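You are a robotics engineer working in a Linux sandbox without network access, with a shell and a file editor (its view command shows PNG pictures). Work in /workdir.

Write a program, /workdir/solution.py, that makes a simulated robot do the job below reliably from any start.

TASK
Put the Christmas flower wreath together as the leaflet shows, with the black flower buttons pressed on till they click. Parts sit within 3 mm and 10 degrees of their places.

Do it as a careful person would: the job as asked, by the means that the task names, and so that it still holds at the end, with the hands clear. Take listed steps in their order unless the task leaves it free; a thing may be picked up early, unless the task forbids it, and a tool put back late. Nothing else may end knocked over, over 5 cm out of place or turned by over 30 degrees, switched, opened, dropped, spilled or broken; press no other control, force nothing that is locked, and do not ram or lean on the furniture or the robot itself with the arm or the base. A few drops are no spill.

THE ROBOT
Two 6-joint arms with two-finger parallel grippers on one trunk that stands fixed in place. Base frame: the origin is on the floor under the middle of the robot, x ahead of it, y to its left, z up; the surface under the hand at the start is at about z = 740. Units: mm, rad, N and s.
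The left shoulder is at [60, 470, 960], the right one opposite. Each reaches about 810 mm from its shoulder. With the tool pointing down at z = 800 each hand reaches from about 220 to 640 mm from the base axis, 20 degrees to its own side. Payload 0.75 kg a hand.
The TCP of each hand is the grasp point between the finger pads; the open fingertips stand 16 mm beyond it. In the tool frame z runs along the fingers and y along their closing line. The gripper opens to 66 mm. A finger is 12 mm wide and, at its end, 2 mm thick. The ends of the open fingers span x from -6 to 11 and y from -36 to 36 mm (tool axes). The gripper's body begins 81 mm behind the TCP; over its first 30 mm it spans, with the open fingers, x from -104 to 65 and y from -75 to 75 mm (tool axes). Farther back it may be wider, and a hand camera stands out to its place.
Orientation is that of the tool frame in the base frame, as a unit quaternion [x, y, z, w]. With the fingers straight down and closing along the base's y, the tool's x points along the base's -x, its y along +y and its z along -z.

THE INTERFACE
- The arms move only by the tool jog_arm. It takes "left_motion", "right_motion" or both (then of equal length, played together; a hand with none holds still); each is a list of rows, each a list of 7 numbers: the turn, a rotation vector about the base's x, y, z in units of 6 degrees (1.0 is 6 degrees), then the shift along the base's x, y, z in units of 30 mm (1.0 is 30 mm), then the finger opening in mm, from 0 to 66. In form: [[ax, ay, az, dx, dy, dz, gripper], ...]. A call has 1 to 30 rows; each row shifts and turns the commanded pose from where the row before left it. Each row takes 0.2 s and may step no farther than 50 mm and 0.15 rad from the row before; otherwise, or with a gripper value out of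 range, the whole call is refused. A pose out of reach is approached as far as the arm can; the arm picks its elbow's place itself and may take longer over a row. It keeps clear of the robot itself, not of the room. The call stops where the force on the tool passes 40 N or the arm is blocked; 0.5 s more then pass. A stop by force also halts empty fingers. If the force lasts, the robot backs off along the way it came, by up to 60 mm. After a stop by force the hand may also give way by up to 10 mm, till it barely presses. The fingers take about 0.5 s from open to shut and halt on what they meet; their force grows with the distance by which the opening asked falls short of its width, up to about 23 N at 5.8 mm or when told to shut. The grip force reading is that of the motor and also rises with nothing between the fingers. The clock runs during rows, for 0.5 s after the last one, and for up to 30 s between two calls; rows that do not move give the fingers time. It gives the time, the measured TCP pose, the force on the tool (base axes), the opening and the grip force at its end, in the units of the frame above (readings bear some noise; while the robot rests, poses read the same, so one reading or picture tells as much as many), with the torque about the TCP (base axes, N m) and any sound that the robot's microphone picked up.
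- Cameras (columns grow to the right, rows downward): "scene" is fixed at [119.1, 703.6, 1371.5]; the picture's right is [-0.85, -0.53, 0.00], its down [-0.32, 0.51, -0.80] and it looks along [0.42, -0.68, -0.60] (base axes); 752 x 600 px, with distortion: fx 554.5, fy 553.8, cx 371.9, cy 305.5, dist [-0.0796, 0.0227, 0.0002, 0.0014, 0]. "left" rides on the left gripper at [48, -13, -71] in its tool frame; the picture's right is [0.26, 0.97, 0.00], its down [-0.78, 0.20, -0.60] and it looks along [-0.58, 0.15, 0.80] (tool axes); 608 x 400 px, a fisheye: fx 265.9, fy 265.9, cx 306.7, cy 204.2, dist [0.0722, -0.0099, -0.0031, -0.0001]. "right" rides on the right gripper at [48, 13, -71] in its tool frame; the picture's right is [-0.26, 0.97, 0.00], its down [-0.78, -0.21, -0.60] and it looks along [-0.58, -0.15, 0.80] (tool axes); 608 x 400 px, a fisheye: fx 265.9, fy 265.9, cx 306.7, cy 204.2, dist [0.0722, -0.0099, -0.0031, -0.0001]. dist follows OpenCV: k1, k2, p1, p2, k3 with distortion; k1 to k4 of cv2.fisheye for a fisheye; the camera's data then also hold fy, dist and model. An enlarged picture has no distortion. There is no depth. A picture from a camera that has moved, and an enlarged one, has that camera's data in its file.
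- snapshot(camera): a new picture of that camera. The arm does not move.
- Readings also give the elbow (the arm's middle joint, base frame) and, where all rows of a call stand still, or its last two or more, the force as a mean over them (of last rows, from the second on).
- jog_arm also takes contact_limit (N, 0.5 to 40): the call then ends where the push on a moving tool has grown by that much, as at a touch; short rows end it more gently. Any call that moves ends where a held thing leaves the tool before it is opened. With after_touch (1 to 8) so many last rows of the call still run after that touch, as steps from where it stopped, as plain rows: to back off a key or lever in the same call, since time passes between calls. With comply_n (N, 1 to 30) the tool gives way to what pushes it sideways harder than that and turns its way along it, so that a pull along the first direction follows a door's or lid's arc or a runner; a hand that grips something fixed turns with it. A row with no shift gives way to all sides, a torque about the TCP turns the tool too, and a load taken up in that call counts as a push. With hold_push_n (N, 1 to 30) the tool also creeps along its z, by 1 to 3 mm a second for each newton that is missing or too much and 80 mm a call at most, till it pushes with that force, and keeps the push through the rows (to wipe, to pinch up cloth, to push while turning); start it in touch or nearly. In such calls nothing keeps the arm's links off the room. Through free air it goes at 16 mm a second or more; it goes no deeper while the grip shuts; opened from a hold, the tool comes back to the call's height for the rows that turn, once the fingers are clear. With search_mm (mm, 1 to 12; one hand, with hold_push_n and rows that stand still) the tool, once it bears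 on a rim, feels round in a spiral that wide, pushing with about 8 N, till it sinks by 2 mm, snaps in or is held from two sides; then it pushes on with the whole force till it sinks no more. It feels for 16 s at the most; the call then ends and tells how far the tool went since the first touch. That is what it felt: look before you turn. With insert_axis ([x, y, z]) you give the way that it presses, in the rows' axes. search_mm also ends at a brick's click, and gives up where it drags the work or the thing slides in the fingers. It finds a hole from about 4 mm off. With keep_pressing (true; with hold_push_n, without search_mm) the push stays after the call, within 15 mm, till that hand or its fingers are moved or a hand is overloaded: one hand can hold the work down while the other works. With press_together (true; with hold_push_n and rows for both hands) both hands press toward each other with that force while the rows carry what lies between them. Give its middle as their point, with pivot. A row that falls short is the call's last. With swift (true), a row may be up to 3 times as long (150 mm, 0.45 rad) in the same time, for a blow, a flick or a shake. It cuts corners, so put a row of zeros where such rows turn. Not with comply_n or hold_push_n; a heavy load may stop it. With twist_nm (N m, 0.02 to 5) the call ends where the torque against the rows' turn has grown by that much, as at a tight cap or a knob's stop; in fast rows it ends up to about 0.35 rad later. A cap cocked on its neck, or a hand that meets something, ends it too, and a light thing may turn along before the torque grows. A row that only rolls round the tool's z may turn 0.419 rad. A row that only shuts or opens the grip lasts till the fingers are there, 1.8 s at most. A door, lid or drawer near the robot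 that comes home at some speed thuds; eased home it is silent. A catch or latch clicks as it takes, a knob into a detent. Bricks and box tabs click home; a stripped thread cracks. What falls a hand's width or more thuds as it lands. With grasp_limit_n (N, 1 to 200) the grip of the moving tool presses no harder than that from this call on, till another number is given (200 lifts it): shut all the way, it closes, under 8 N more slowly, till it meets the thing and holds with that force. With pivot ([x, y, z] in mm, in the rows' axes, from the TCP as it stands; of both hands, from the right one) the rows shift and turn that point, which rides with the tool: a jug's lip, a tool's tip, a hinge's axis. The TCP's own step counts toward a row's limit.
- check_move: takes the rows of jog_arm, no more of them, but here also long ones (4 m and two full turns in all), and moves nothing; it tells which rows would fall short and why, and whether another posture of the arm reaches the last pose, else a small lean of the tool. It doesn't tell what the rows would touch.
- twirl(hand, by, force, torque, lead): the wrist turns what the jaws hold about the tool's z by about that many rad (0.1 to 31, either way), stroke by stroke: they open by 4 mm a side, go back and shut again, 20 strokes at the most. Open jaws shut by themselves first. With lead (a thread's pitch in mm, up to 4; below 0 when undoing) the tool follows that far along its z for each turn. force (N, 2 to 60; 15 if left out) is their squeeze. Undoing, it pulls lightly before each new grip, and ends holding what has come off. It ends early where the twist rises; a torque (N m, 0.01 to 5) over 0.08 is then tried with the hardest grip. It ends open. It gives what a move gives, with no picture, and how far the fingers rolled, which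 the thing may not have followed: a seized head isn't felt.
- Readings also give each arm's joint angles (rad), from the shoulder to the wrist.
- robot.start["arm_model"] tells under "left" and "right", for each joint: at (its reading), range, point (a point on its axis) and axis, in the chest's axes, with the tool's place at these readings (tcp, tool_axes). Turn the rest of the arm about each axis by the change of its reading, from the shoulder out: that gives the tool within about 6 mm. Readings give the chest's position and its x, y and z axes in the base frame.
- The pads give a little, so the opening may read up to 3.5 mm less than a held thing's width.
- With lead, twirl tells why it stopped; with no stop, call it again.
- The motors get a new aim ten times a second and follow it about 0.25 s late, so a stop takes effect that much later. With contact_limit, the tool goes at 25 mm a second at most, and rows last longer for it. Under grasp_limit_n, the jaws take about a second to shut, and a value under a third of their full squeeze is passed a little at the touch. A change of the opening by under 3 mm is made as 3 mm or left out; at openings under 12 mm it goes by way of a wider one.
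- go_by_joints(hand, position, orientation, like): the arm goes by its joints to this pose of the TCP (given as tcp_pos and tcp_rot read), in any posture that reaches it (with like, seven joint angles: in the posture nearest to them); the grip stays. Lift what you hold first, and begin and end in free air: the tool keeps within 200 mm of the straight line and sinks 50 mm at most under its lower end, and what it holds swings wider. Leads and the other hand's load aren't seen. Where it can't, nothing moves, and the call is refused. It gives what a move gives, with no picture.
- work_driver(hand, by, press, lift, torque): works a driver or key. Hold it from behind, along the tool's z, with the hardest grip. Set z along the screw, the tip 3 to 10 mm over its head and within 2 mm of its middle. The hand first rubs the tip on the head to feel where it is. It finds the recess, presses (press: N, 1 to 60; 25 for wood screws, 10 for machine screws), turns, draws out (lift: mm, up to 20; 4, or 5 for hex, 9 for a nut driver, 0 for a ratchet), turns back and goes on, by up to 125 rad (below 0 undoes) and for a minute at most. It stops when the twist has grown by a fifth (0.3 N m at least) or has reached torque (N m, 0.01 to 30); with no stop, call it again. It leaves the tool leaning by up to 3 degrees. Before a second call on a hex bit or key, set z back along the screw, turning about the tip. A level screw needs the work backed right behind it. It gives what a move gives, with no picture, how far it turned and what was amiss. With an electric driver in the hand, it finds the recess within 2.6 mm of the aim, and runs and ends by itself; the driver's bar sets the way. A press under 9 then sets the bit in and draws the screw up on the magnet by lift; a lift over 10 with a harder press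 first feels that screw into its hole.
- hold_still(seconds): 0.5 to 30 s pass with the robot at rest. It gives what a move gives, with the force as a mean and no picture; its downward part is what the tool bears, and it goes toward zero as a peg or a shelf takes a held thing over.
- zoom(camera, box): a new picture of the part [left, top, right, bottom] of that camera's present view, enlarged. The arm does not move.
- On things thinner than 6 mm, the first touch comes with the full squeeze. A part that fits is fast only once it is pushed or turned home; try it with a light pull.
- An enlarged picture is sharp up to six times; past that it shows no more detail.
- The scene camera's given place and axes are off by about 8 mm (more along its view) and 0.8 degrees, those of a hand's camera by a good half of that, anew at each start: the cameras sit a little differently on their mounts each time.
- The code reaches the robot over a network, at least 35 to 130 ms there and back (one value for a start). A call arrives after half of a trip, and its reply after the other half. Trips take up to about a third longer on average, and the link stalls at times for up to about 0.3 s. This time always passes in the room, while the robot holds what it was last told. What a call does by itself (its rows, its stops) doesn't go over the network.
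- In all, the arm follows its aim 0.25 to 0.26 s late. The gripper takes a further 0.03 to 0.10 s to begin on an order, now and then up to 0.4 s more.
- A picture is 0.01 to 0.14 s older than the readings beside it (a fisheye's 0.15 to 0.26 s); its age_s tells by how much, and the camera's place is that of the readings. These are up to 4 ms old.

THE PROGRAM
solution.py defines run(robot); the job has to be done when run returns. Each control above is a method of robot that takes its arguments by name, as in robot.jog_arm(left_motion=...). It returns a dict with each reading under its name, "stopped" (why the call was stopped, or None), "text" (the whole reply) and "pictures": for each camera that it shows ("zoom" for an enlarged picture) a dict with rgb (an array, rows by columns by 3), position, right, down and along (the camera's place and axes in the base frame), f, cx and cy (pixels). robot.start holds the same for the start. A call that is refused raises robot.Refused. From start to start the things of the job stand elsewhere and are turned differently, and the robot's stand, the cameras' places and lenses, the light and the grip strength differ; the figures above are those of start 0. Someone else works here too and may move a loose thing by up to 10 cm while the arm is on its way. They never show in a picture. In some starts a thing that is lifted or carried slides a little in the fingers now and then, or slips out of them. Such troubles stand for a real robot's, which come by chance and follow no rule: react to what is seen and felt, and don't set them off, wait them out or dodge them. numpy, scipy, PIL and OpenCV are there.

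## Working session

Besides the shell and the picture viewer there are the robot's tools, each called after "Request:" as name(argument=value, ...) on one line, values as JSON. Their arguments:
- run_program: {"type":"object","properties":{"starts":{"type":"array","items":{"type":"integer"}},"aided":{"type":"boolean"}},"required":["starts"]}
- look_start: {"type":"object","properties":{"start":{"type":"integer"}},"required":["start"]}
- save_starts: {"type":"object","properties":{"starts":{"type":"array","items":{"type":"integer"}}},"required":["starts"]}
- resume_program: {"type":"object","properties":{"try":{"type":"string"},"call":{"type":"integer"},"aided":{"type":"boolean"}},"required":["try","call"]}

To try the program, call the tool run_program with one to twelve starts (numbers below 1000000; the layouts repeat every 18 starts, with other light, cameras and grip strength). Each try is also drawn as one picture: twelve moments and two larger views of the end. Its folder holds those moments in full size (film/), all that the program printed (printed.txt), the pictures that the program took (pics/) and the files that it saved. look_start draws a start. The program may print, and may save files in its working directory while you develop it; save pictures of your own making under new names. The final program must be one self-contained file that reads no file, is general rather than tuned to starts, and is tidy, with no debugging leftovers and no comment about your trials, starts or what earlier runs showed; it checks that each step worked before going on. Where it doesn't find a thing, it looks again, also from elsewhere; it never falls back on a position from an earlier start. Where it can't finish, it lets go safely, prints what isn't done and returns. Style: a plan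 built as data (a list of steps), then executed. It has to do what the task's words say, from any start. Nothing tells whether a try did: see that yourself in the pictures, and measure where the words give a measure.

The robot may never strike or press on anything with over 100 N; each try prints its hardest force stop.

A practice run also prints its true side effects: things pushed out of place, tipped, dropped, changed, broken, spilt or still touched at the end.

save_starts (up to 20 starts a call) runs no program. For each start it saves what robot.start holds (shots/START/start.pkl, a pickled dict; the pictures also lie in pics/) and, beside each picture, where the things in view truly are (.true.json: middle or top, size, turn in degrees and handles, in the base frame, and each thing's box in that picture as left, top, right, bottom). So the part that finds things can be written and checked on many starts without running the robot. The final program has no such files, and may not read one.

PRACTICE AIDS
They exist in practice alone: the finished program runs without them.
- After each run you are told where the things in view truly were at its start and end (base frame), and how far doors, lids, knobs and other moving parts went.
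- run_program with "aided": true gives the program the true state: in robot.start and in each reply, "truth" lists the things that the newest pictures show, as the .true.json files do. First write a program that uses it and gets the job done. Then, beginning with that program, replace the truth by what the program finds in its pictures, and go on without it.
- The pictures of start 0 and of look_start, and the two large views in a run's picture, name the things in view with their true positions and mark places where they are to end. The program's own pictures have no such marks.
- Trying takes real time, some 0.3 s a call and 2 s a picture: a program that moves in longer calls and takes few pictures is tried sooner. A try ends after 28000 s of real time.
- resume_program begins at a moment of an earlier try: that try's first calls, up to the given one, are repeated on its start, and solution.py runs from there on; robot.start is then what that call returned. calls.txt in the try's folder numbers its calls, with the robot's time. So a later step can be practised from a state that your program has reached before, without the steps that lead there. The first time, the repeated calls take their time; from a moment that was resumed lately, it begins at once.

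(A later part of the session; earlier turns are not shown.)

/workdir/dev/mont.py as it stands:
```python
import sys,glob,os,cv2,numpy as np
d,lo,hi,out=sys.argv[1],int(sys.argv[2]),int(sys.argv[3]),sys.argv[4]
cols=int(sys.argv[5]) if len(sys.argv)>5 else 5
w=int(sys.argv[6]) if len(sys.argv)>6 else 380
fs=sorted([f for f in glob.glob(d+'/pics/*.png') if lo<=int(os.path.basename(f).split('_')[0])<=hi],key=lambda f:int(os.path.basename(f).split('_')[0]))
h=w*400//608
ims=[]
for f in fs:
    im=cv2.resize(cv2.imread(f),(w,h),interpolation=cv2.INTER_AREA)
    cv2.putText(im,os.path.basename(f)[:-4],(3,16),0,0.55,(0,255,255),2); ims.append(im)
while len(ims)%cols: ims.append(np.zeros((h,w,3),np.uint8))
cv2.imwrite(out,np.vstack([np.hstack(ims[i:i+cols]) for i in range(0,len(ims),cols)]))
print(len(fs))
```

View /tmp/m1.png

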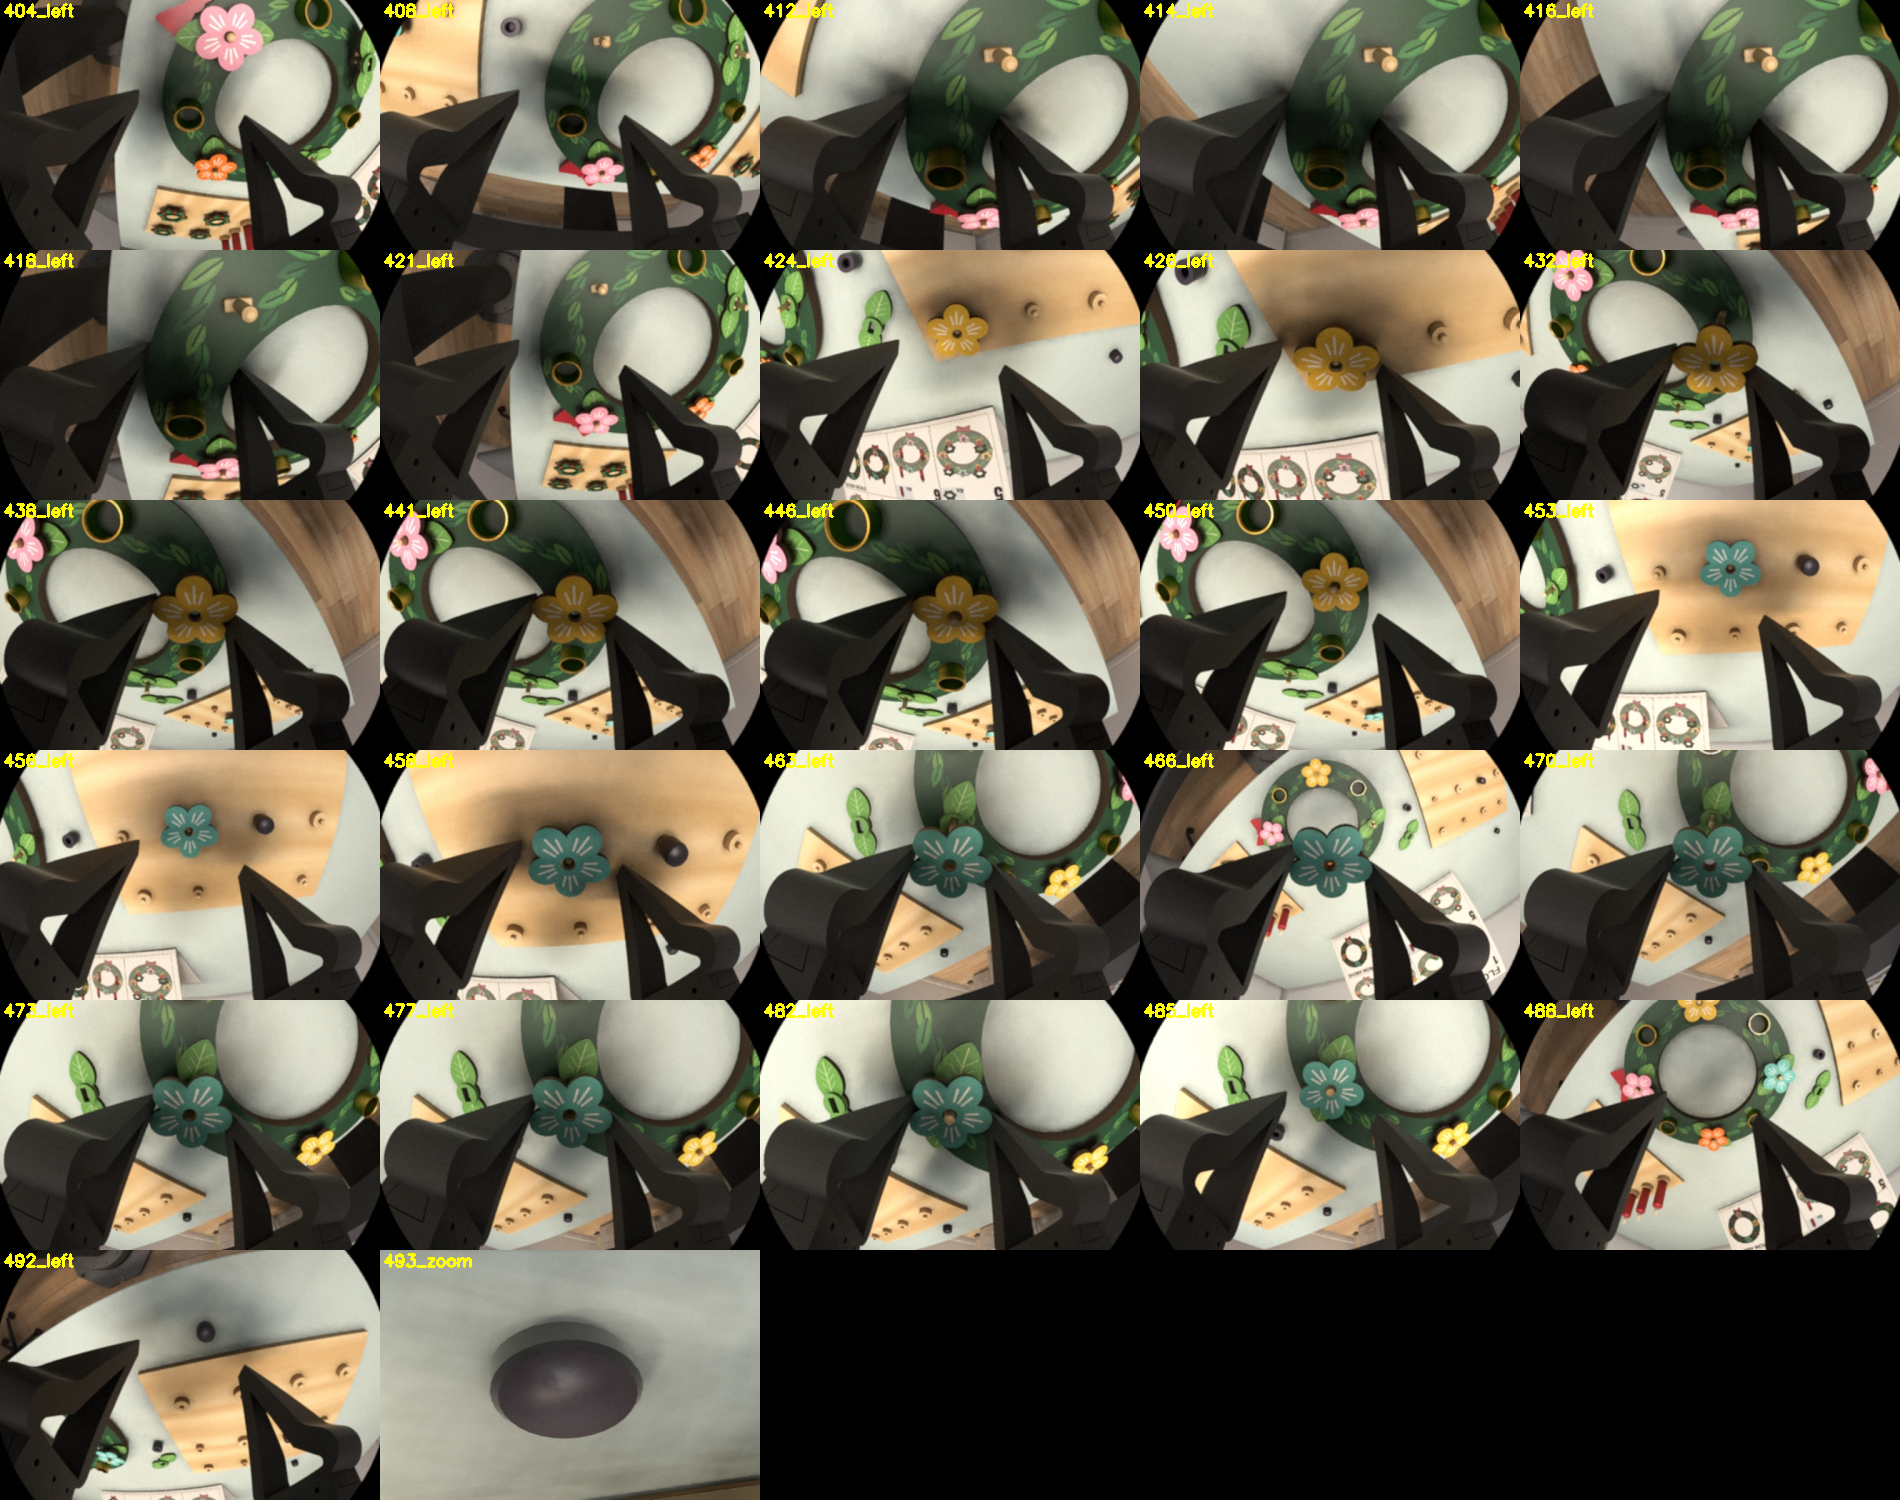

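```bash
cd /workdir; python dev/mont.py runs/052_start727 307 408 /tmp/m1.png 5 380
```

```text
30
```

View /tmp/m1.png

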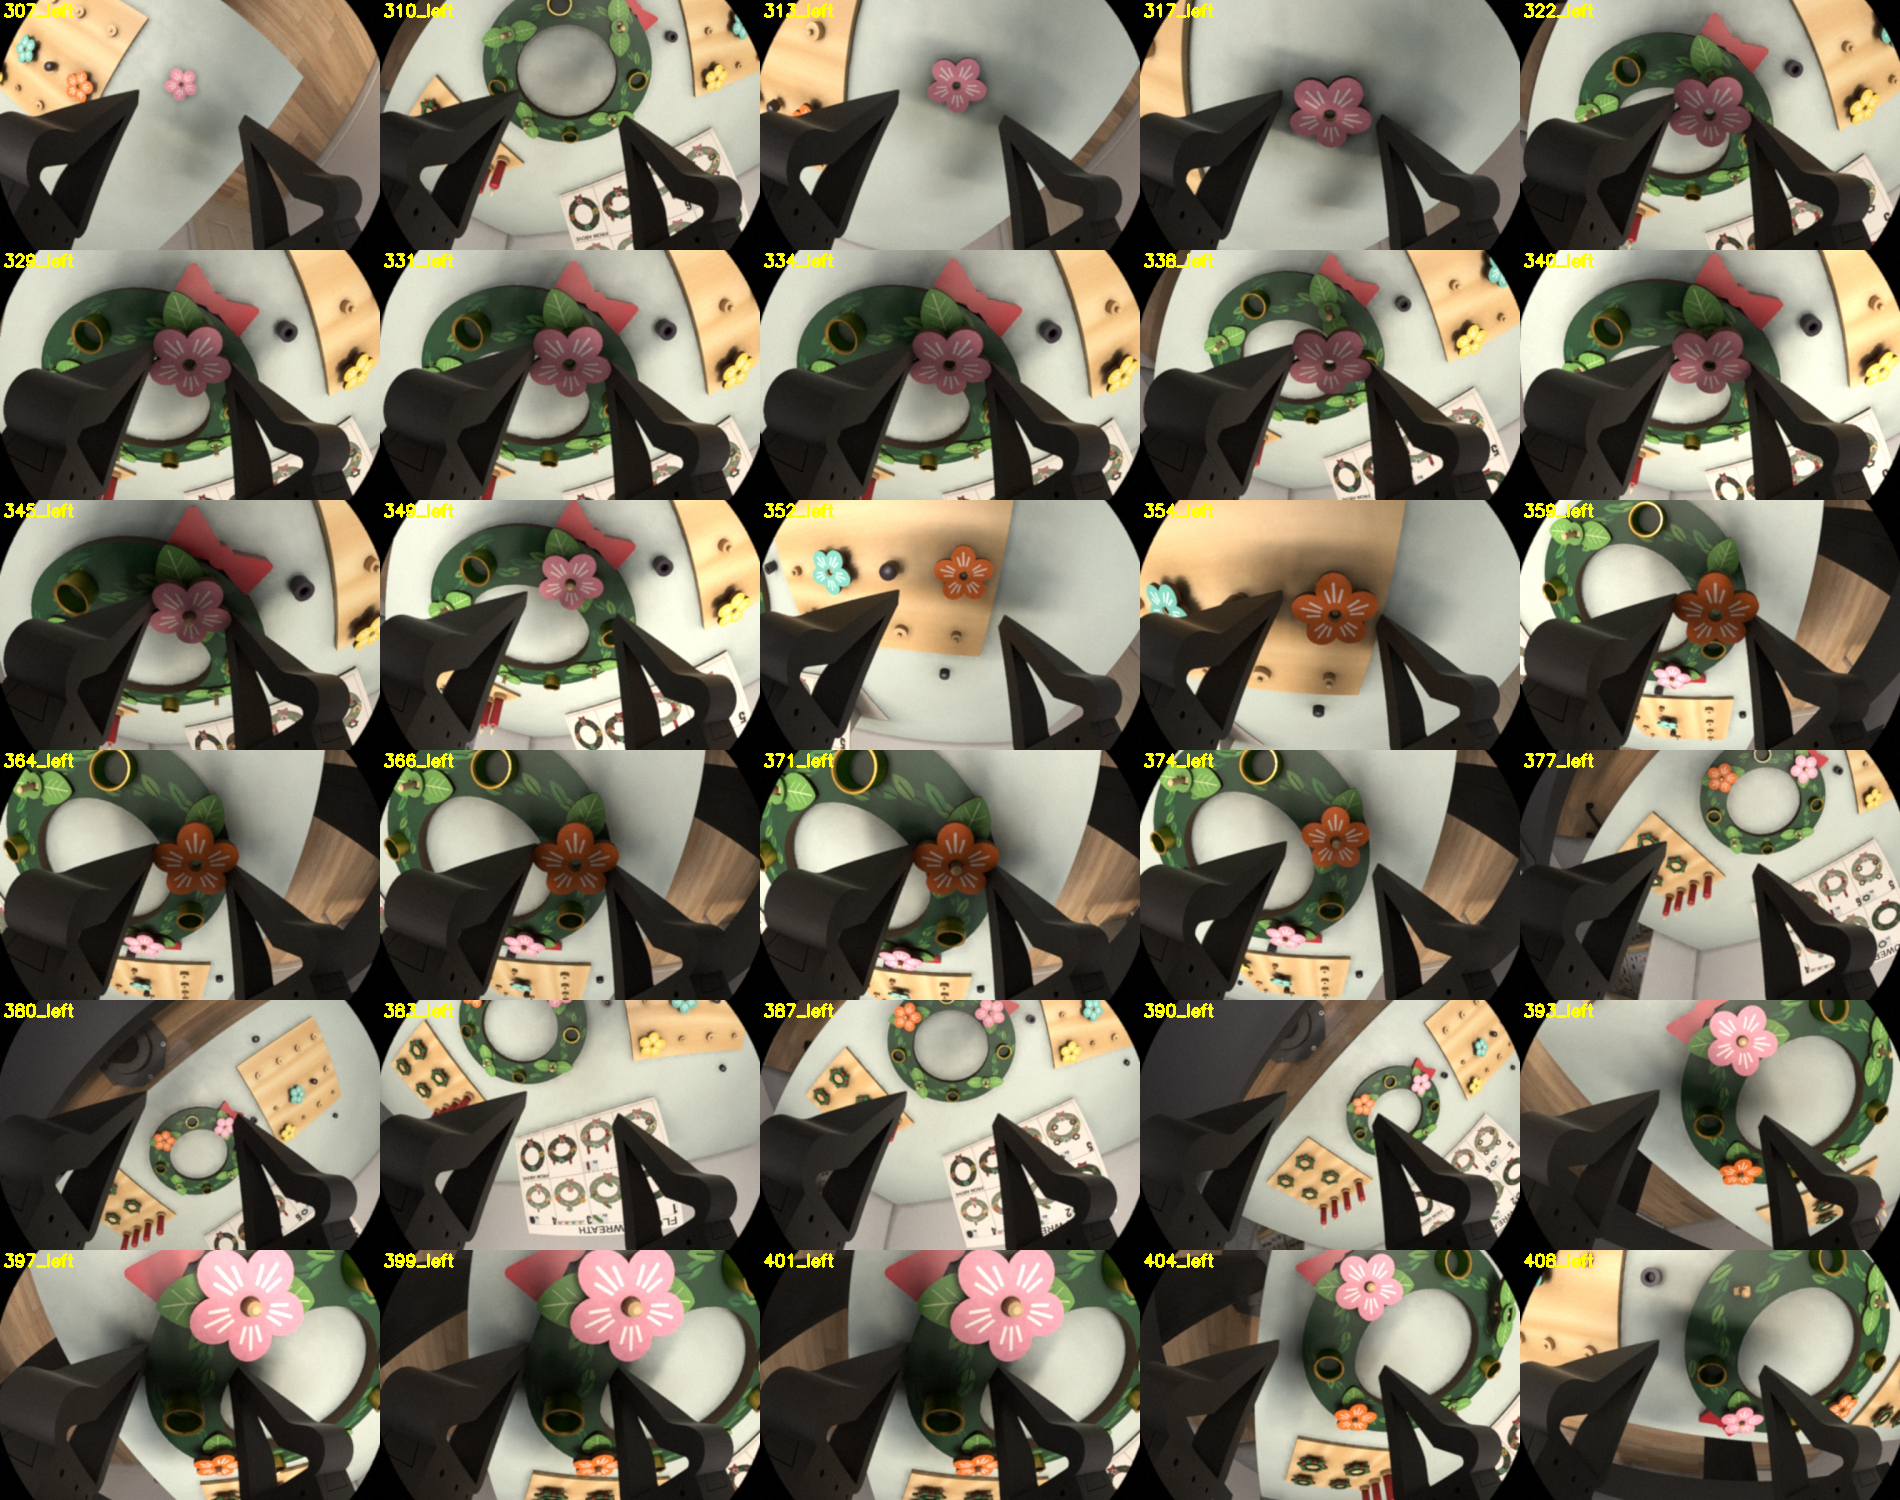

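```bash
cd /workdir; python - <<'EOF'
import cv2,numpy as np
ims=[]
for n in (393,397,399,401,404,408):
    im=cv2.imread(f'runs/052_start727/pics/{n}_left.png')
    if n==408: c=im[0:260,200:608]
    else: c=im[0:260,200:608]
    c=cv2.resize(c,None,fx=2.2,fy=2.2,interpolation=cv2.INTER_CUBIC)
    c=np.clip((c/255.)**0.75*255,0,255).astype(np.uint8)
    cv2.putText(c,str(n),(3,22),0,0.8,(0,255,255),2); ims.append(c)
cv2.imwrite('/tmp/m1.png',np.vstack([np.hstack(ims[i:i+2]) for i in (0,2,4)]))
EOF
cat src/60_slide.py
```

```text
# ---------------------------------------------------------------- planning slides of the ring

BAND_GRIPS = [pose(yaw=radians(at + peg)) @ pose(RING_MIDDLE, 0, -9, side * pi / 2)
              for peg in range(0, 360, 90) for at in (25, 65) for side in (1, -1)]
BAND_GAP = RING_OUTER - RING_INNER - 1.5       # the opening read with the band between the pads
BOW_CORNERS = np.array([(146, -29), (146, 0), (146, 29), (130, -29), (130, 29)]) @ (1, 1j)


def flat(T):
    return complex(T[0, 3], T[1, 3])


class Floor:
    """A map of the bare table around a place. Places on it are complex numbers."""

    STEP, HALF = 2.0, 360

    def __init__(self, centre):
        self.points = grid(centre, self.HALF, TABLE + 2, self.STEP)
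        self.places = self.points[..., :2] @ (1, 1j)
        self.seen, self.edges = np.zeros(self.places.shape, bool), np.zeros(self.places.shape, bool)
        self.distance = None

    def add(self, view):
        seen, edges = clutter(view, self.points)
        self.seen |= seen
        self.edges |= edges

    def trust(self, place, radius):
        self.seen |= abs(self.places - place) < radius

    def blind_spot(self, radius):
        """The middle of the widest unseen patch within a radius; None if there are only thin gaps."""
        width = ndimage.distance_transform_edt(~self.seen) * self.STEP
        width[abs(self.places - self.places.mean()) > radius] = 0
        return self.points.reshape(-1, 3)[width.argmax(), :2] if width.max() > 12 else None

    def close(self):
        """Ends the survey: what was not seen counts as taken, unless it is a thin gap."""
        labels, _ = ndimage.label(self.edges, np.ones((3, 3)))
        solid = self.edges & (np.bincount(labels.ravel()) > 10)[labels]
        unseen = ndimage.binary_opening(~self.seen, iterations=9, border_value=1)
        self.distance = ndimage.distance_transform_edt(np.pad(~(solid | unseen), 1))[1:-1, 1:-1] * self.STEP

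    def room(self, places):
        index = (places - self.places[0, 0]) / self.STEP
        return self.distance[tuple(np.clip(np.round(part).astype(int), 0, len(self.places) - 1)
                                   for part in (index.imag, index.real))]

    def room_for_ring(self, centres, yaws):
        bow = centres[..., None] + np.exp(1j * yaws)[..., None] * BOW_CORNERS
        return np.minimum(self.room(centres) - RING_OUTER, self.room(bow).min(-1))


def plan_slide(floor, wreath, arms, seats, reach, setbacks):
    """The best next straight slide of the ring to bring seats within reach of the first arm.

    Gives the arm, its grip on the band and the ring's new pose as seen from the old one,
    or None where no slide helps. Grips at the hand poses in setbacks are shunned.
    """
    centre, yaw = flat(wreath.T), heading(wreath.T)
    ticks, turns = np.arange(-27, 28) * 8.0, np.arange(-12, 12) * pi / 12
    x, y, turn = np.meshgrid(ticks, ticks, turns, indexing="ij")
    shift, here = x + 1j * y, (27, 27, 12)
    room = floor.room_for_ring(centre + shift, yaw + turn)
    margin = min(7, room[here] - 1)
    free, toll = room >= margin, 0.5 + 0.06 * np.maximum(16 - room, 0)

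    places = (centre + shift)[..., None] + np.exp(1j * (yaw + turn))[..., None] * [flat(s) for s in seats]
    beyond = abs(places - complex(*arms[0].shoulder[:2])) - reach
    count = (beyond < 0).sum(-1)
    worth = 16 * count + np.clip(-beyond, 0, 25).sum(-1) / 10 + 0.15 * np.minimum(room, 25)
    cost = np.where(free & (count > 0), -worth, np.inf)
    for _ in range(70):
        nearby = np.min([np.roll(cost, way, axis) for axis in range(3) for way in (1, -1)], 0)
        cost = np.where(free, np.minimum(cost, nearby + toll), np.inf)

    better = (cost < cost[here]) & (abs(turn) < radians(125))
    if count[here]:
        better &= (cost < -worth[here] - 8) & ((count > count[here]) | (cost < cost[here] - 2.5))
    effort = cost + 0.02 * abs(shift) + 0.8 * abs(turn) - 2 * (cost == -worth)
    shift, turn, effort = shift[better], turn[better], effort[better]
    along = np.linspace(0, 1, 13)
    centres, yaws = centre + shift[:, None] * along, yaw + turn[:, None] * along
    room = floor.room_for_ring(centres, yaws)
    effort = np.where(room.min(1) >= margin - 1, effort + 0.2 * np.maximum(16 - room[:, -1], 0), np.inf)

    choice, least = None, np.inf
    for arm, grip in ((arm, grip) for arm in arms for grip in BAND_GRIPS):
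        opened, closed = (clearance(apply(grip, hand_points(gap)), wreath.posts()) for gap in (OPEN, BAND_GAP))
        if not len(effort) or opened < 1:
            continue
        outward = np.exp(1j * yaws) * flat(grip)
        hand = centres + outward - complex(*arm.shoulder[:2])
        roll = wrap(yaws + heading(grip) - np.angle(hand))
        finger = floor.room(centres + outward * (1 + 37 / RING_MIDDLE))[:, [0, -1]]
        possible = ((abs(hand) < FULL_REACH - 12) & (abs(roll) < ROLL_LIMIT - 0.1)).all(1) & (finger > 4).all(1)
        tried = sum(apart(wreath.T @ grip, T) < 12 for T in setbacks)
        awkward = 4 * (arm is not arms[0]) + 6 * tried + 0.6 * max(0, 6 - closed) + abs(hand).max(1) / 60
        total = np.where(possible, effort + awkward, np.inf)
        k = total.argmin()
        if total[k] < least:
            local = shift[k] * np.exp(-1j * yaw)
            choice, least = (arm, grip, (local.real, local.imag, turn[k])), total[k]
    note('plan',cost[here],count[here],margin,len(effort),least,choice and choice[0].side,np.array(choice[2] if choice else 0))  #DEV
    return choice
```

View /tmp/m1.png

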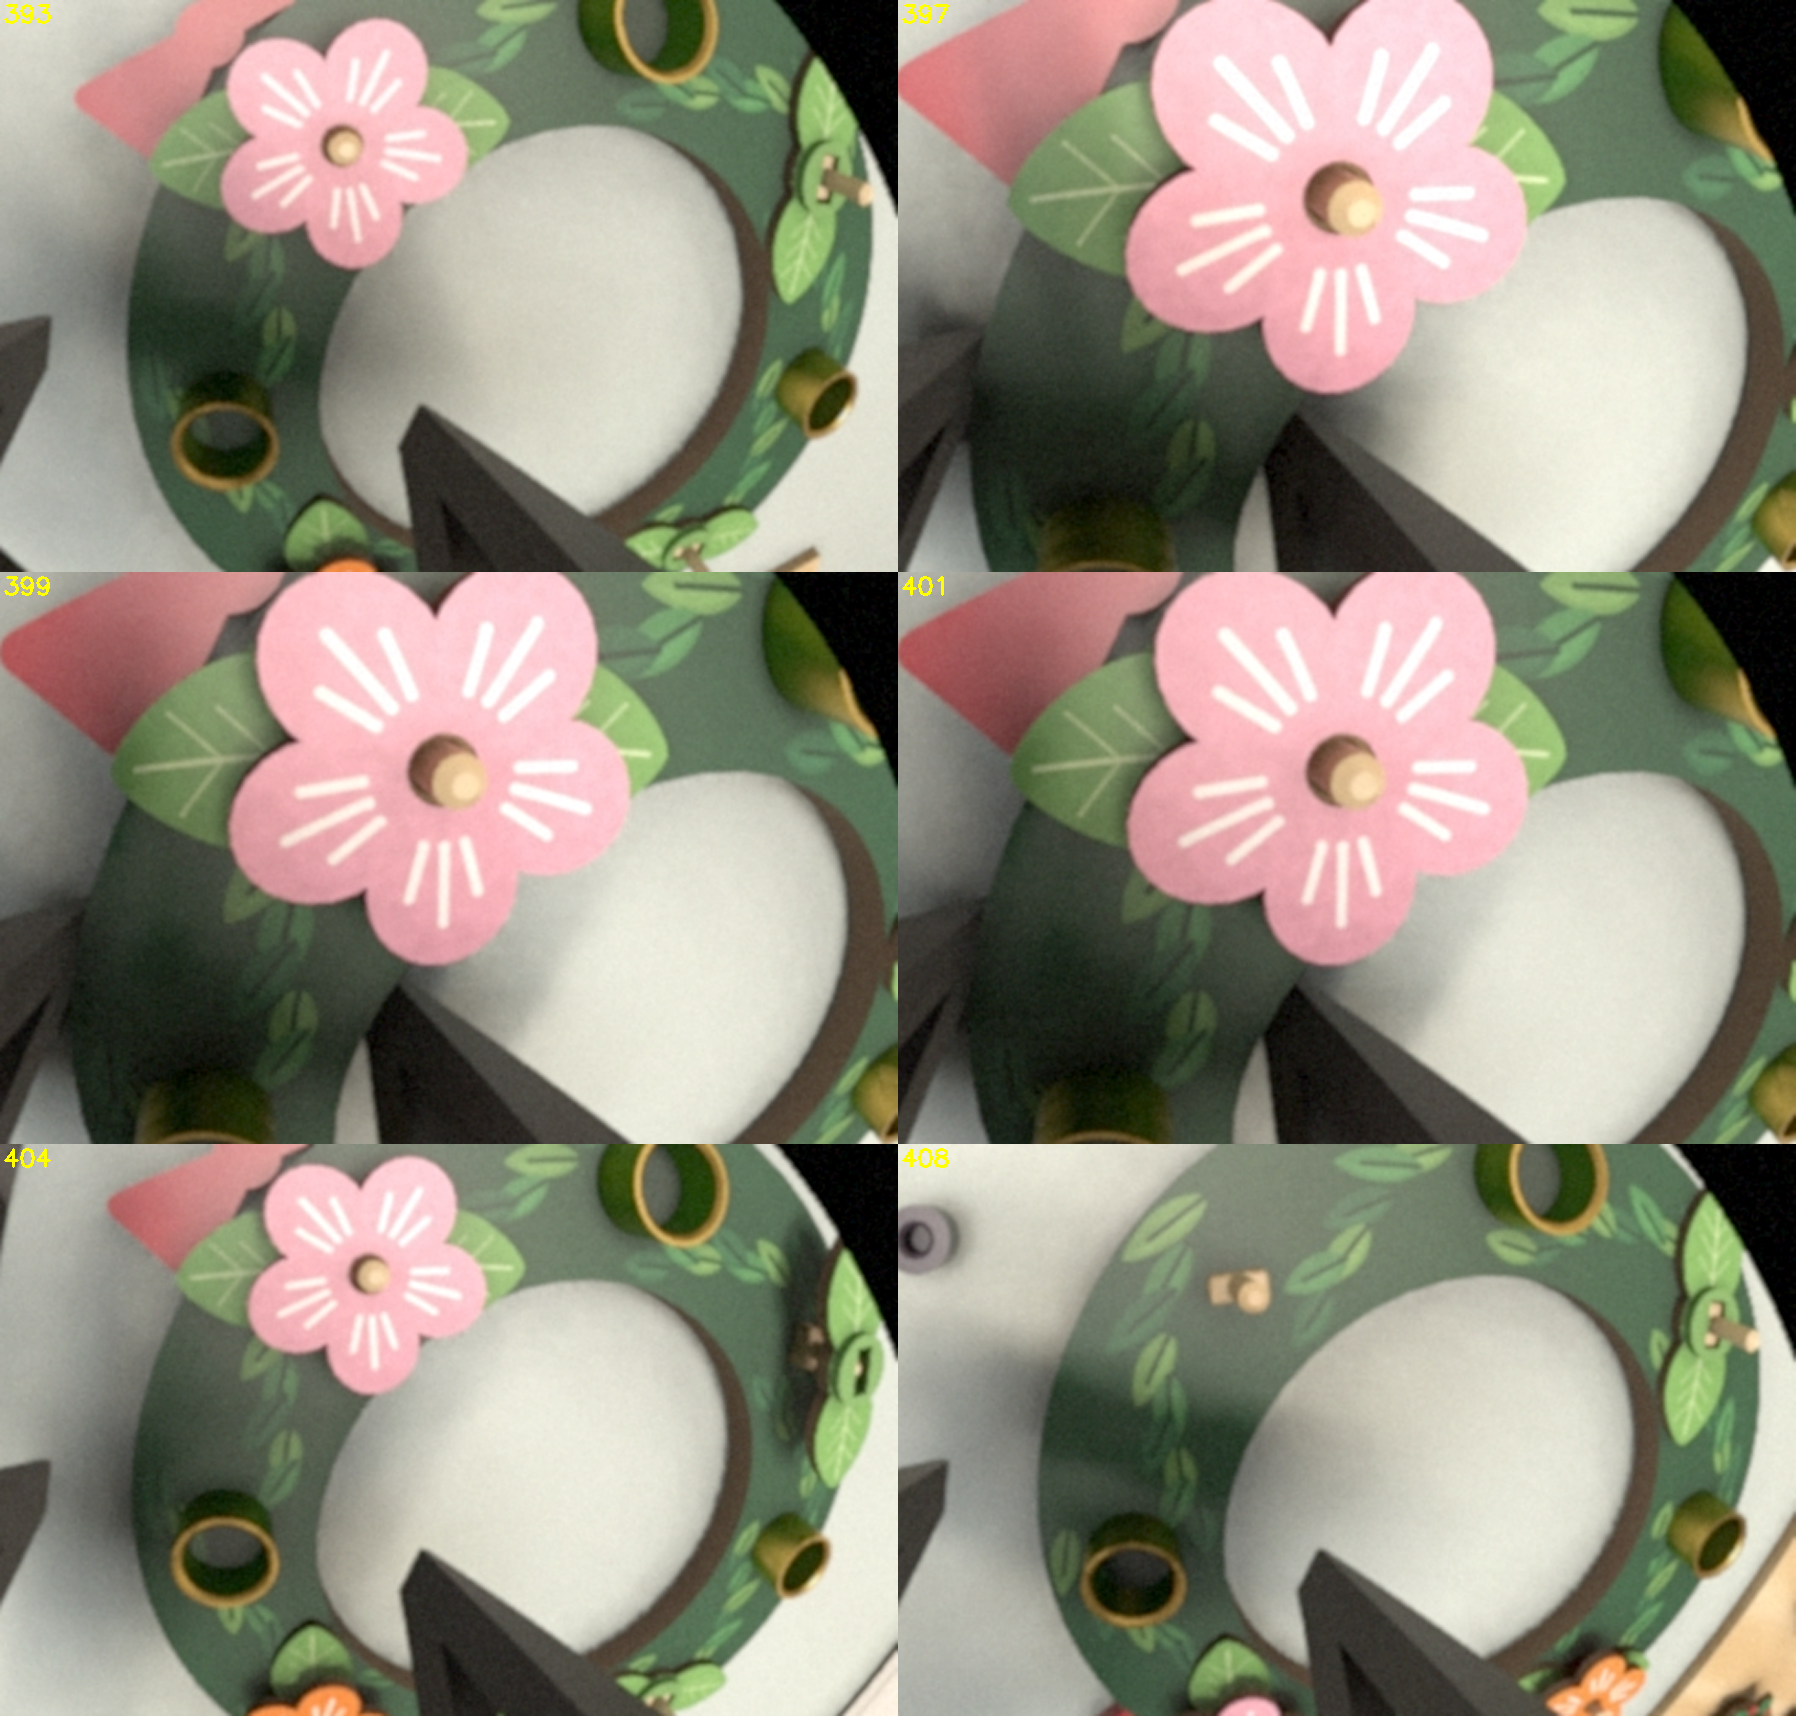

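```bash
cd /workdir; cp -r src dev/src_052; cat src/10_head.py src/20_shapes.py
```

```text
"""Puts the Christmas flower wreath together.

Everything is measured with the hand cameras, by fitting edge models of the ring and the parts.
The ring is slid and turned on the table so that each peg or cup comes within reach of the arm
that has its part. Units are mm and rad. A hand's frame lies between its fingertips, with z up
along the fingers, y along their closing line and x away from the camera.
"""
import copy
import re
from contextlib import contextmanager
from dataclasses import dataclass
from itertools import product
from typing import Callable

import cv2
import numpy as np
from numpy import pi, radians
from numpy.linalg import norm
from scipy import ndimage
from scipy.spatial.transform import Rotation

TABLE, BOARD, STAND = 740.0, 748.0, 756.0      # heights at which parts rest
UP = np.array([0.0, 0.0, 1.0])


class Trouble(Exception):
    """A step did not go as meant."""


# ---------------------------------------------------------------- poses

def rot(vector):
    return cv2.Rodrigues(np.array(vector, float))[0]


def rotvec(matrix):
    return Rotation.from_matrix(matrix).as_rotvec()


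def frame(axes, origin):
    T = np.eye(4)
    T[:3, :3], T[:3, 3] = axes, origin
    return T


def pose(x=0.0, y=0.0, z=0.0, yaw=0.0, pitch=0.0):
    return frame(rot(UP * yaw) @ rot([0, pitch, 0]), (x, y, z))


def inv(T):
    return frame(T[:3, :3].T, -T[:3, :3].T @ T[:3, 3])


def apply(T, points):
    return np.asarray(points) @ T[:3, :3].T + T[:3, 3]


def raised(T, height):
    return pose(z=height) @ T


def offset(T, origin):
    """Shift and turn, in base axes, that lead from the pose origin to T."""
    return np.r_[T[:3, 3] - origin[:3, 3], rotvec(T[:3, :3] @ origin[:3, :3].T)]


def moved(T, step):
    return frame(rot(step[3:]) @ T[:3, :3], T[:3, 3] + step[:3])


def lean(T):
    """The level rotation vector that takes the vertical to the z axis of T."""
    axis = np.cross(UP, T[:3, 2])
    return axis * np.arctan2(norm(axis), T[2, 2]) / (norm(axis) + 1e-12)


def heading(T):
    axes = rot(-lean(T)) @ T[:3, :3]
    return np.arctan2(axes[1, 0], axes[0, 0])


def upright(T):
    return pose(*T[:3, 3], heading(T))


def wrap(angle, period=2 * pi):
    return (angle + period / 2) % period - period / 2


def unit(angle):
    return np.stack([np.cos(angle), np.sin(angle)], -1)


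def apart(A, B):
    """Distance of two poses, seen from above."""
    return norm(A[:2, 3] - B[:2, 3])


# ---------------------------------------------------------------- edge models
# A model maps the camera's place, in the thing's frame, to rows of visible edge points:
# point, tangent, outward normal, colour step from outside to inside (zero: any), weight.

ANY = np.zeros(3)
BRIGHT = np.ones(3) / 3 ** 0.5
GREEN = np.array([-1, 1, 0]) / 2 ** 0.5
RED = -GREEN
WAX = np.array([0.45, -0.89, 0])


def edges(points, tangent, normal, shade, weight=1.0):
    columns = [np.broadcast_to(c, (len(points), 3)) for c in (points, tangent, normal, shade)]
    return np.column_stack(columns + [np.broadcast_to(weight, len(points))])


def line(a, b, normal, shade, count, weight=1.0):
    along = np.subtract(b, a)
    points = a + (np.arange(count)[:, None] + 0.5) / count * along
    return edges(points, along / norm(along), normal, shade, weight)


def circle(radius, count, centre=(0, 0)):
    """A flat curve, as rows of x, y and normal; a negative radius makes a hole."""
    u = unit((np.arange(count) + 0.5) * 2 * pi / count)
    return np.c_[centre + abs(radius) * u, np.sign(radius) * u]


def polyline(corners, count):
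    corners = np.array(corners, float)
    steps = np.diff(corners, axis=0)
    length = np.r_[0, np.cumsum(norm(steps, axis=1))]
    s = (np.arange(count) + 0.5) * length[-1] / count
    t = steps[np.searchsorted(length, s) - 1]
    return np.c_[np.interp(s, length, corners[:, 0]), np.interp(s, length, corners[:, 1]),
                 t[:, ::-1] * [1, -1] / norm(t, axis=1)[:, None]]


def stroke(a, b, width, count):
    middle = polyline([a, b], count)
    return np.vstack([np.c_[middle[:, :2] + s * middle[:, 2:] * width / 2, s * middle[:, 2:]]
                      for s in (1, -1)])


def repeated(times, *curves, mirror=True):
    c = np.vstack(curves)
    if mirror:
        c = np.r_[c, c * [1, -1, 1, -1]]
    turns = [rot(UP * 2 * pi * i / times)[:2, :2].T for i in range(times)]
    return np.vstack([np.c_[c[:, :2] @ R, c[:, 2:] @ R] for R in turns])


def rim(curve, z, shade, weight=1.0):
    zero = np.zeros(len(curve))
    return edges(np.c_[curve[:, :2], zero + z], np.c_[-curve[:, 3], curve[:, 2], zero],
                 np.c_[curve[:, 2:], zero], shade, weight)


def facing(curve, eye):
    """Cosine between the wall under a curve and the line of sight."""
    to_eye = eye[:2] - curve[:, :2]
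    return (to_eye * curve[:, 2:]).sum(1) / np.sqrt((to_eye ** 2).sum(1) + eye[2] ** 2)


def plate(curve, bottom, top, eye, shade=BRIGHT):
    f = facing(curve, eye)
    return np.r_[rim(curve, top, np.where(f[:, None] > 0.05, shade, ANY),
                     np.where(abs(f - 0.03) < 0.06, 0.3, 1.0)),
                 rim(curve, bottom, ANY, (f > 0.2) * 0.3)]


def flanks(centre, radius, bottom, top, eye, shade, count, weight=1.0):
    """The two outlines of an upright cylinder."""
    to_eye = eye[:2] - centre
    half = np.arccos(min(radius / (norm(to_eye) + 1e-9), 1))
    weight *= norm(to_eye) > radius + 0.12 * eye[2]
    return np.vstack([line(np.r_[centre + radius * u, bottom], np.r_[centre + radius * u, top],
                           np.r_[u, 0], shade, count, weight)
                      for u in unit(np.arctan2(to_eye[1], to_eye[0]) + np.array([half, -half]))])


def behind(rows, eye, posts):
    """The rows that the upright cylinders (x, y, radius, top) do not hide."""
    posts = np.reshape(posts, (-1, 4))
    ray = ((eye[:2] - rows[:, :2]) @ (1, 1j))[:, None]
    start = (rows[:, :2] @ (1, 1j))[:, None] - posts[:, :2] @ (1, 1j)
    end = (posts[:, 3] - rows[:, 2:3]) / (eye[2] - rows[:, 2:3])
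    t = np.clip(-(start * ray.conj()).real / (abs(ray) ** 2 + 1e-9), 0, np.maximum(end, 0))
    return rows[((end < 1e-3) | (abs(start + t * ray) > posts[:, 2])).all(1)]


def lathe(profile):
    u = unit(np.arange(48) * pi / 24)
    return np.vstack([np.c_[r * u, np.full(48, z)] for r, z in profile])


def silhouette(body, eye, shade, count):
    """The outline of a convex body, given as points."""
    middle = body.mean(0)
    ahead = (middle - eye) / norm(middle - eye)
    right = np.cross(ahead, [0.6, 0.8, 0])
    rays = body - eye
    uv = rays @ np.c_[right, np.cross(ahead, right)] / (rays @ ahead)[:, None]
    hull = cv2.convexHull(np.float32(uv * 1e3), returnPoints=False).ravel()
    hull = np.r_[hull, hull[0]]
    length = np.r_[0, np.cumsum(norm(np.diff(uv[hull], axis=0), axis=1))]
    s = (np.arange(count) + 0.5) * length[-1] / count
    points = np.stack([np.interp(s, length, c) for c in body[hull].T], 1)
    tangent = np.diff(body[hull], axis=0)[np.searchsorted(length, s) - 1]
    normal = np.cross(tangent, points - eye)
    normal *= (np.sign((normal * (points - middle)).sum(1)) / norm(normal, axis=1))[:, None]
    return edges(points, tangent / norm(tangent, axis=1)[:, None], normal, shade)


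LEAF_OUTLINE = repeated(2, polyline(
    [(38.5, 0), (37.4, 2.44), (35, 5.15), (31.2, 8.37), (27.1, 10.76), (23, 12.39), (18.4, 13),
     (14.7, 12.66), (10.5, 11.23), (8, 9.6)], 24))
LEAF_VEINS = np.r_[
    repeated(2, *[stroke((x + 1.5, 1.6), (x + 6, 6.5), 0.55, 3) for x in (12, 18, 24)]),
    repeated(2, stroke((13, 0), (35, 0), 0.85, 10), mirror=False)]
LEAF_SLOT = repeated(2, polyline([(0, 3.38), (6.4, 3.38)], 5), polyline([(6.95, 2.9), (6.95, 0)], 3))

PETAL = np.linspace(0, 1.52, 20)
FLOWER_OUTLINE = repeated(5, polyline((14.6, 0) + unit(PETAL) * (10.4, 9.5), 11))
FLOWER_STROKES = np.r_[
    repeated(5, stroke(9.3 * unit(radians(16)), 15.5 * unit(radians(16)), 1.36, 3)),
    repeated(5, stroke((9.3, 0), (19, 0), 1.36, 5), [(8.3, 0, -1, 0), (19.8, 0, 1, 0)], mirror=False)]

BERRY = 20.62 * unit(pi / 6)
COLLAR_OUTLINE = repeated(
    6, polyline([(29.5, 0), (28.7, 1.82), (26.3, 3.44), (24.3, 6.81)], 7),
    polyline([(24.1, 6.81), (21.9, 5.4)], 2),
    polyline(BERRY + 3.87 * unit(radians(np.linspace(-40, 30, 6))), 3))
COLLAR_BERRIES = repeated(6, circle(3.21, 14, BERRY), mirror=False)
COLLAR_VEINS = repeated(6, stroke((19, 0), (28, 0), 0.7, 5), mirror=False)

BUTTON_PROFILE = np.array([(3.2, 1.3), (4.5, 0), (8, 0), (8, 9.6), (7.2, 12.2), (4.1, 14.2), (0.3, 14.7)])
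BUTTON_BODY = lathe(BUTTON_PROFILE)
CANDLE_RADIUS, CANDLE_TOP = 10.4, 70.5
CANDLE_PROFILE = np.array([(CANDLE_RADIUS, 0), (CANDLE_RADIUS, CANDLE_TOP), (8.2, 72.3), (2, 72.3)])
FLAME_BODY = lathe([(2, 73), (4.05, 78.2), (3.15, 85.3), (0.55, 92.9)])


def leaf_edges(eye):
    if eye[2] < 0:
        hub = circle(10.5, 40)
        return np.r_[plate(LEAF_OUTLINE, 4.5, 0, eye), plate(hub[abs(hub[:, 0]) < 6], 8, 0, eye),
                     rim(LEAF_SLOT, 0, BRIGHT)]
    blade = np.r_[plate(LEAF_OUTLINE, 0, 4.5, eye), rim(LEAF_VEINS, 4.5, BRIGHT, 0.6)]
    return np.r_[behind(blade, eye, [(0, 0, 11, 8)]), rim(LEAF_SLOT, 8, BRIGHT),
                 rim(circle(10.5, 40), 8, ANY, 0.5)]


def flower_edges(eye):
    if eye[2] < 0:
        return np.r_[plate(FLOWER_OUTLINE, 8, 3.5, eye), rim(circle(11, 40), 0, ANY, 0.7),
                     rim(circle(-4.15, 20), 0, BRIGHT)]
    return np.r_[plate(FLOWER_OUTLINE, 3.5, 8, eye), rim(FLOWER_STROKES, 8, BRIGHT, 0.7),
                 rim(circle(-4.15, 20), 8, ANY)]


def collar_edges(eye):
    if eye[2] < 0:
        return np.r_[plate(COLLAR_OUTLINE, 6.5, 2, eye), rim(circle(17.3, 48), 0, GREEN)]
    holly = np.r_[plate(COLLAR_OUTLINE, 2, 6.5, eye, GREEN), rim(COLLAR_BERRIES, 6.5, RED),
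                  rim(COLLAR_VEINS, 6.5, BRIGHT, 0.7)]
    hub = np.r_[circle(17.3, 48), circle(-14.8, 48)]
    return np.r_[behind(holly, eye, [(0, 0, 17.8, 10)]),
                 rim(hub, 10, BRIGHT, (facing(hub, eye) > 0.08) * 0.5)]


def creases(profile, eye):
    """The circles at the corners of a turned body's profile, but for the last, where they show."""
    rows, before = [], False
    for (r, z), (dr, dz) in zip(profile, np.diff(profile, axis=0)):
        curve = circle(r, 32)
        sight = eye - np.c_[curve[:, :2], np.full(len(curve), z)]
        after = (dz * (sight[:, :2] * curve[:, 2:]).sum(1) - dr * sight[:, 2]) > 0.1 * np.hypot(dr, dz) * norm(eye)
        rows.append(rim(curve, z, ANY, after | before))
        before = after
    return np.vstack(rows)


def button_outline(eye):
    return silhouette(BUTTON_BODY, eye, -BRIGHT, 60)


def button_edges(eye):
    return np.r_[button_outline(eye), creases(BUTTON_PROFILE[0 if eye[2] < 0 else 2:6], eye)]


def whole_candle_edges(eye, shade=RED):
    flame = silhouette(FLAME_BODY, eye, ANY, 30)
    corners = behind(creases(CANDLE_PROFILE, eye), eye, [(0, 0, 4.8, 88)])
    corners[corners[:, 2] == 0, 9:12] = shade
    return np.r_[flanks(np.zeros(2), CANDLE_RADIUS, 1, CANDLE_TOP - 2, eye, shade, 36),
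                 flame[flame[:, 2] > 75], corners]


def candle_edges(eye):
    """A candle with its foot hidden in a holder or a cup."""
    rows = whole_candle_edges(eye, WAX)
    return rows[rows[:, 2] > 20]


RING_TOP, RING_OUTER, RING_INNER, RING_MIDDLE = TABLE + 14, 122.4, 72.3, 97.5
PEGS = RING_MIDDLE * unit(radians([0, 90, 180, 270]))
CUPS = RING_MIDDLE * unit(radians([45, 135, 225, 315]))
PEG_HEIGHT, CUP_HEIGHT = 24.4, 16.0
BOW = np.array([(x, y, z) for x in (118, 147) for y in (-31, 31) for z in (-14, 0)])


def band_edges(eye):
    curve = np.r_[circle(RING_OUTER, 240), circle(-RING_INNER, 150)]
    f = facing(curve, eye)
    return np.r_[rim(curve, 0, np.where(f[:, None] > 0, GREEN, -BRIGHT), abs(f - 0.04) > 0.06),
                 rim(curve, TABLE - RING_TOP, -BRIGHT, (f > 0.1) * 0.3)]


def cup_edges(eye):
    rows = []
    for cup in CUPS:
        wall, bore = circle(13.3, 40, cup), circle(-11, 32, cup)
        rows += [rim(wall, CUP_HEIGHT, np.where(facing(wall, eye)[:, None] > -0.6, BRIGHT, ANY)),
                 rim(bore, CUP_HEIGHT - 1, BRIGHT, (facing(bore, eye) > -0.5) * 0.5)]
    return np.vstack(rows)


def peg_edges(peg, eye):
    tip = circle(2.95, 12, peg)
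    return np.r_[flanks(peg, 2.95, 9, PEG_HEIGHT - 4, eye, RED, 6),
                 rim(tip, PEG_HEIGHT - 2, BRIGHT, facing(tip, eye) > -0.45)]


def finger_point(gap, side, far, outer, height):
    """A point on one of the four long edges of a finger."""
    x = 4.9 + 0.375 * height if far else -4.9 - 0.185 * height
    y = gap / 2 + (1.9 + 0.45 * height if outer else 0.103 * height - 0.17)
    return np.array([x, side * y, height])


def finger_edges(gap, eye):
    rows = []
    for side in (1, -1):
        def at(far, outer, height):
            return finger_point(gap, side, far, outer, height)
        inside_seen = float(gap / 2 - side * eye[1] > 4)
        rows += [line(at(0, 1, 1), at(0, 1, 22), (-1, side, -0.5), -BRIGHT, 20),
                 line(at(1, 0, 1), at(1, 0, 55), (1, 0, 0), -BRIGHT, 30, inside_seen),
                 line(at(0, 0, 0) + (1, 0, 0), at(1, 0, 0) - (1, 0, 0), -UP, -BRIGHT, 12, inside_seen),
                 line(at(0, 0, 0), at(0, 1, 0), -UP, -BRIGHT, 2, 0.5)]
    return np.vstack(rows)


def finger_bodies(gap):
    """Convex pieces of the fingers, as points: the wedge, its knuckle and its base."""
    bodies = []
    for side in (1, -1):
        bodies.append([finger_point(gap, side, far, outer, h)
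                       for far in (0, 1) for outer in (0, 1) for h in np.linspace(0, 70, 15)])
        across = side * (gap / 2 + np.linspace(6.9, 27, 4))
        bodies.append([(x, y, z) for x, z in circle(10.4, 16, (-12.7, 65.4))[:, :2] for y in across])
        bodies.append([(x, y * 1.04, z) for x in (-12.7, 0, 26.6) for y in across for z in (70, 85)])
    return [np.array(body) for body in bodies]
```

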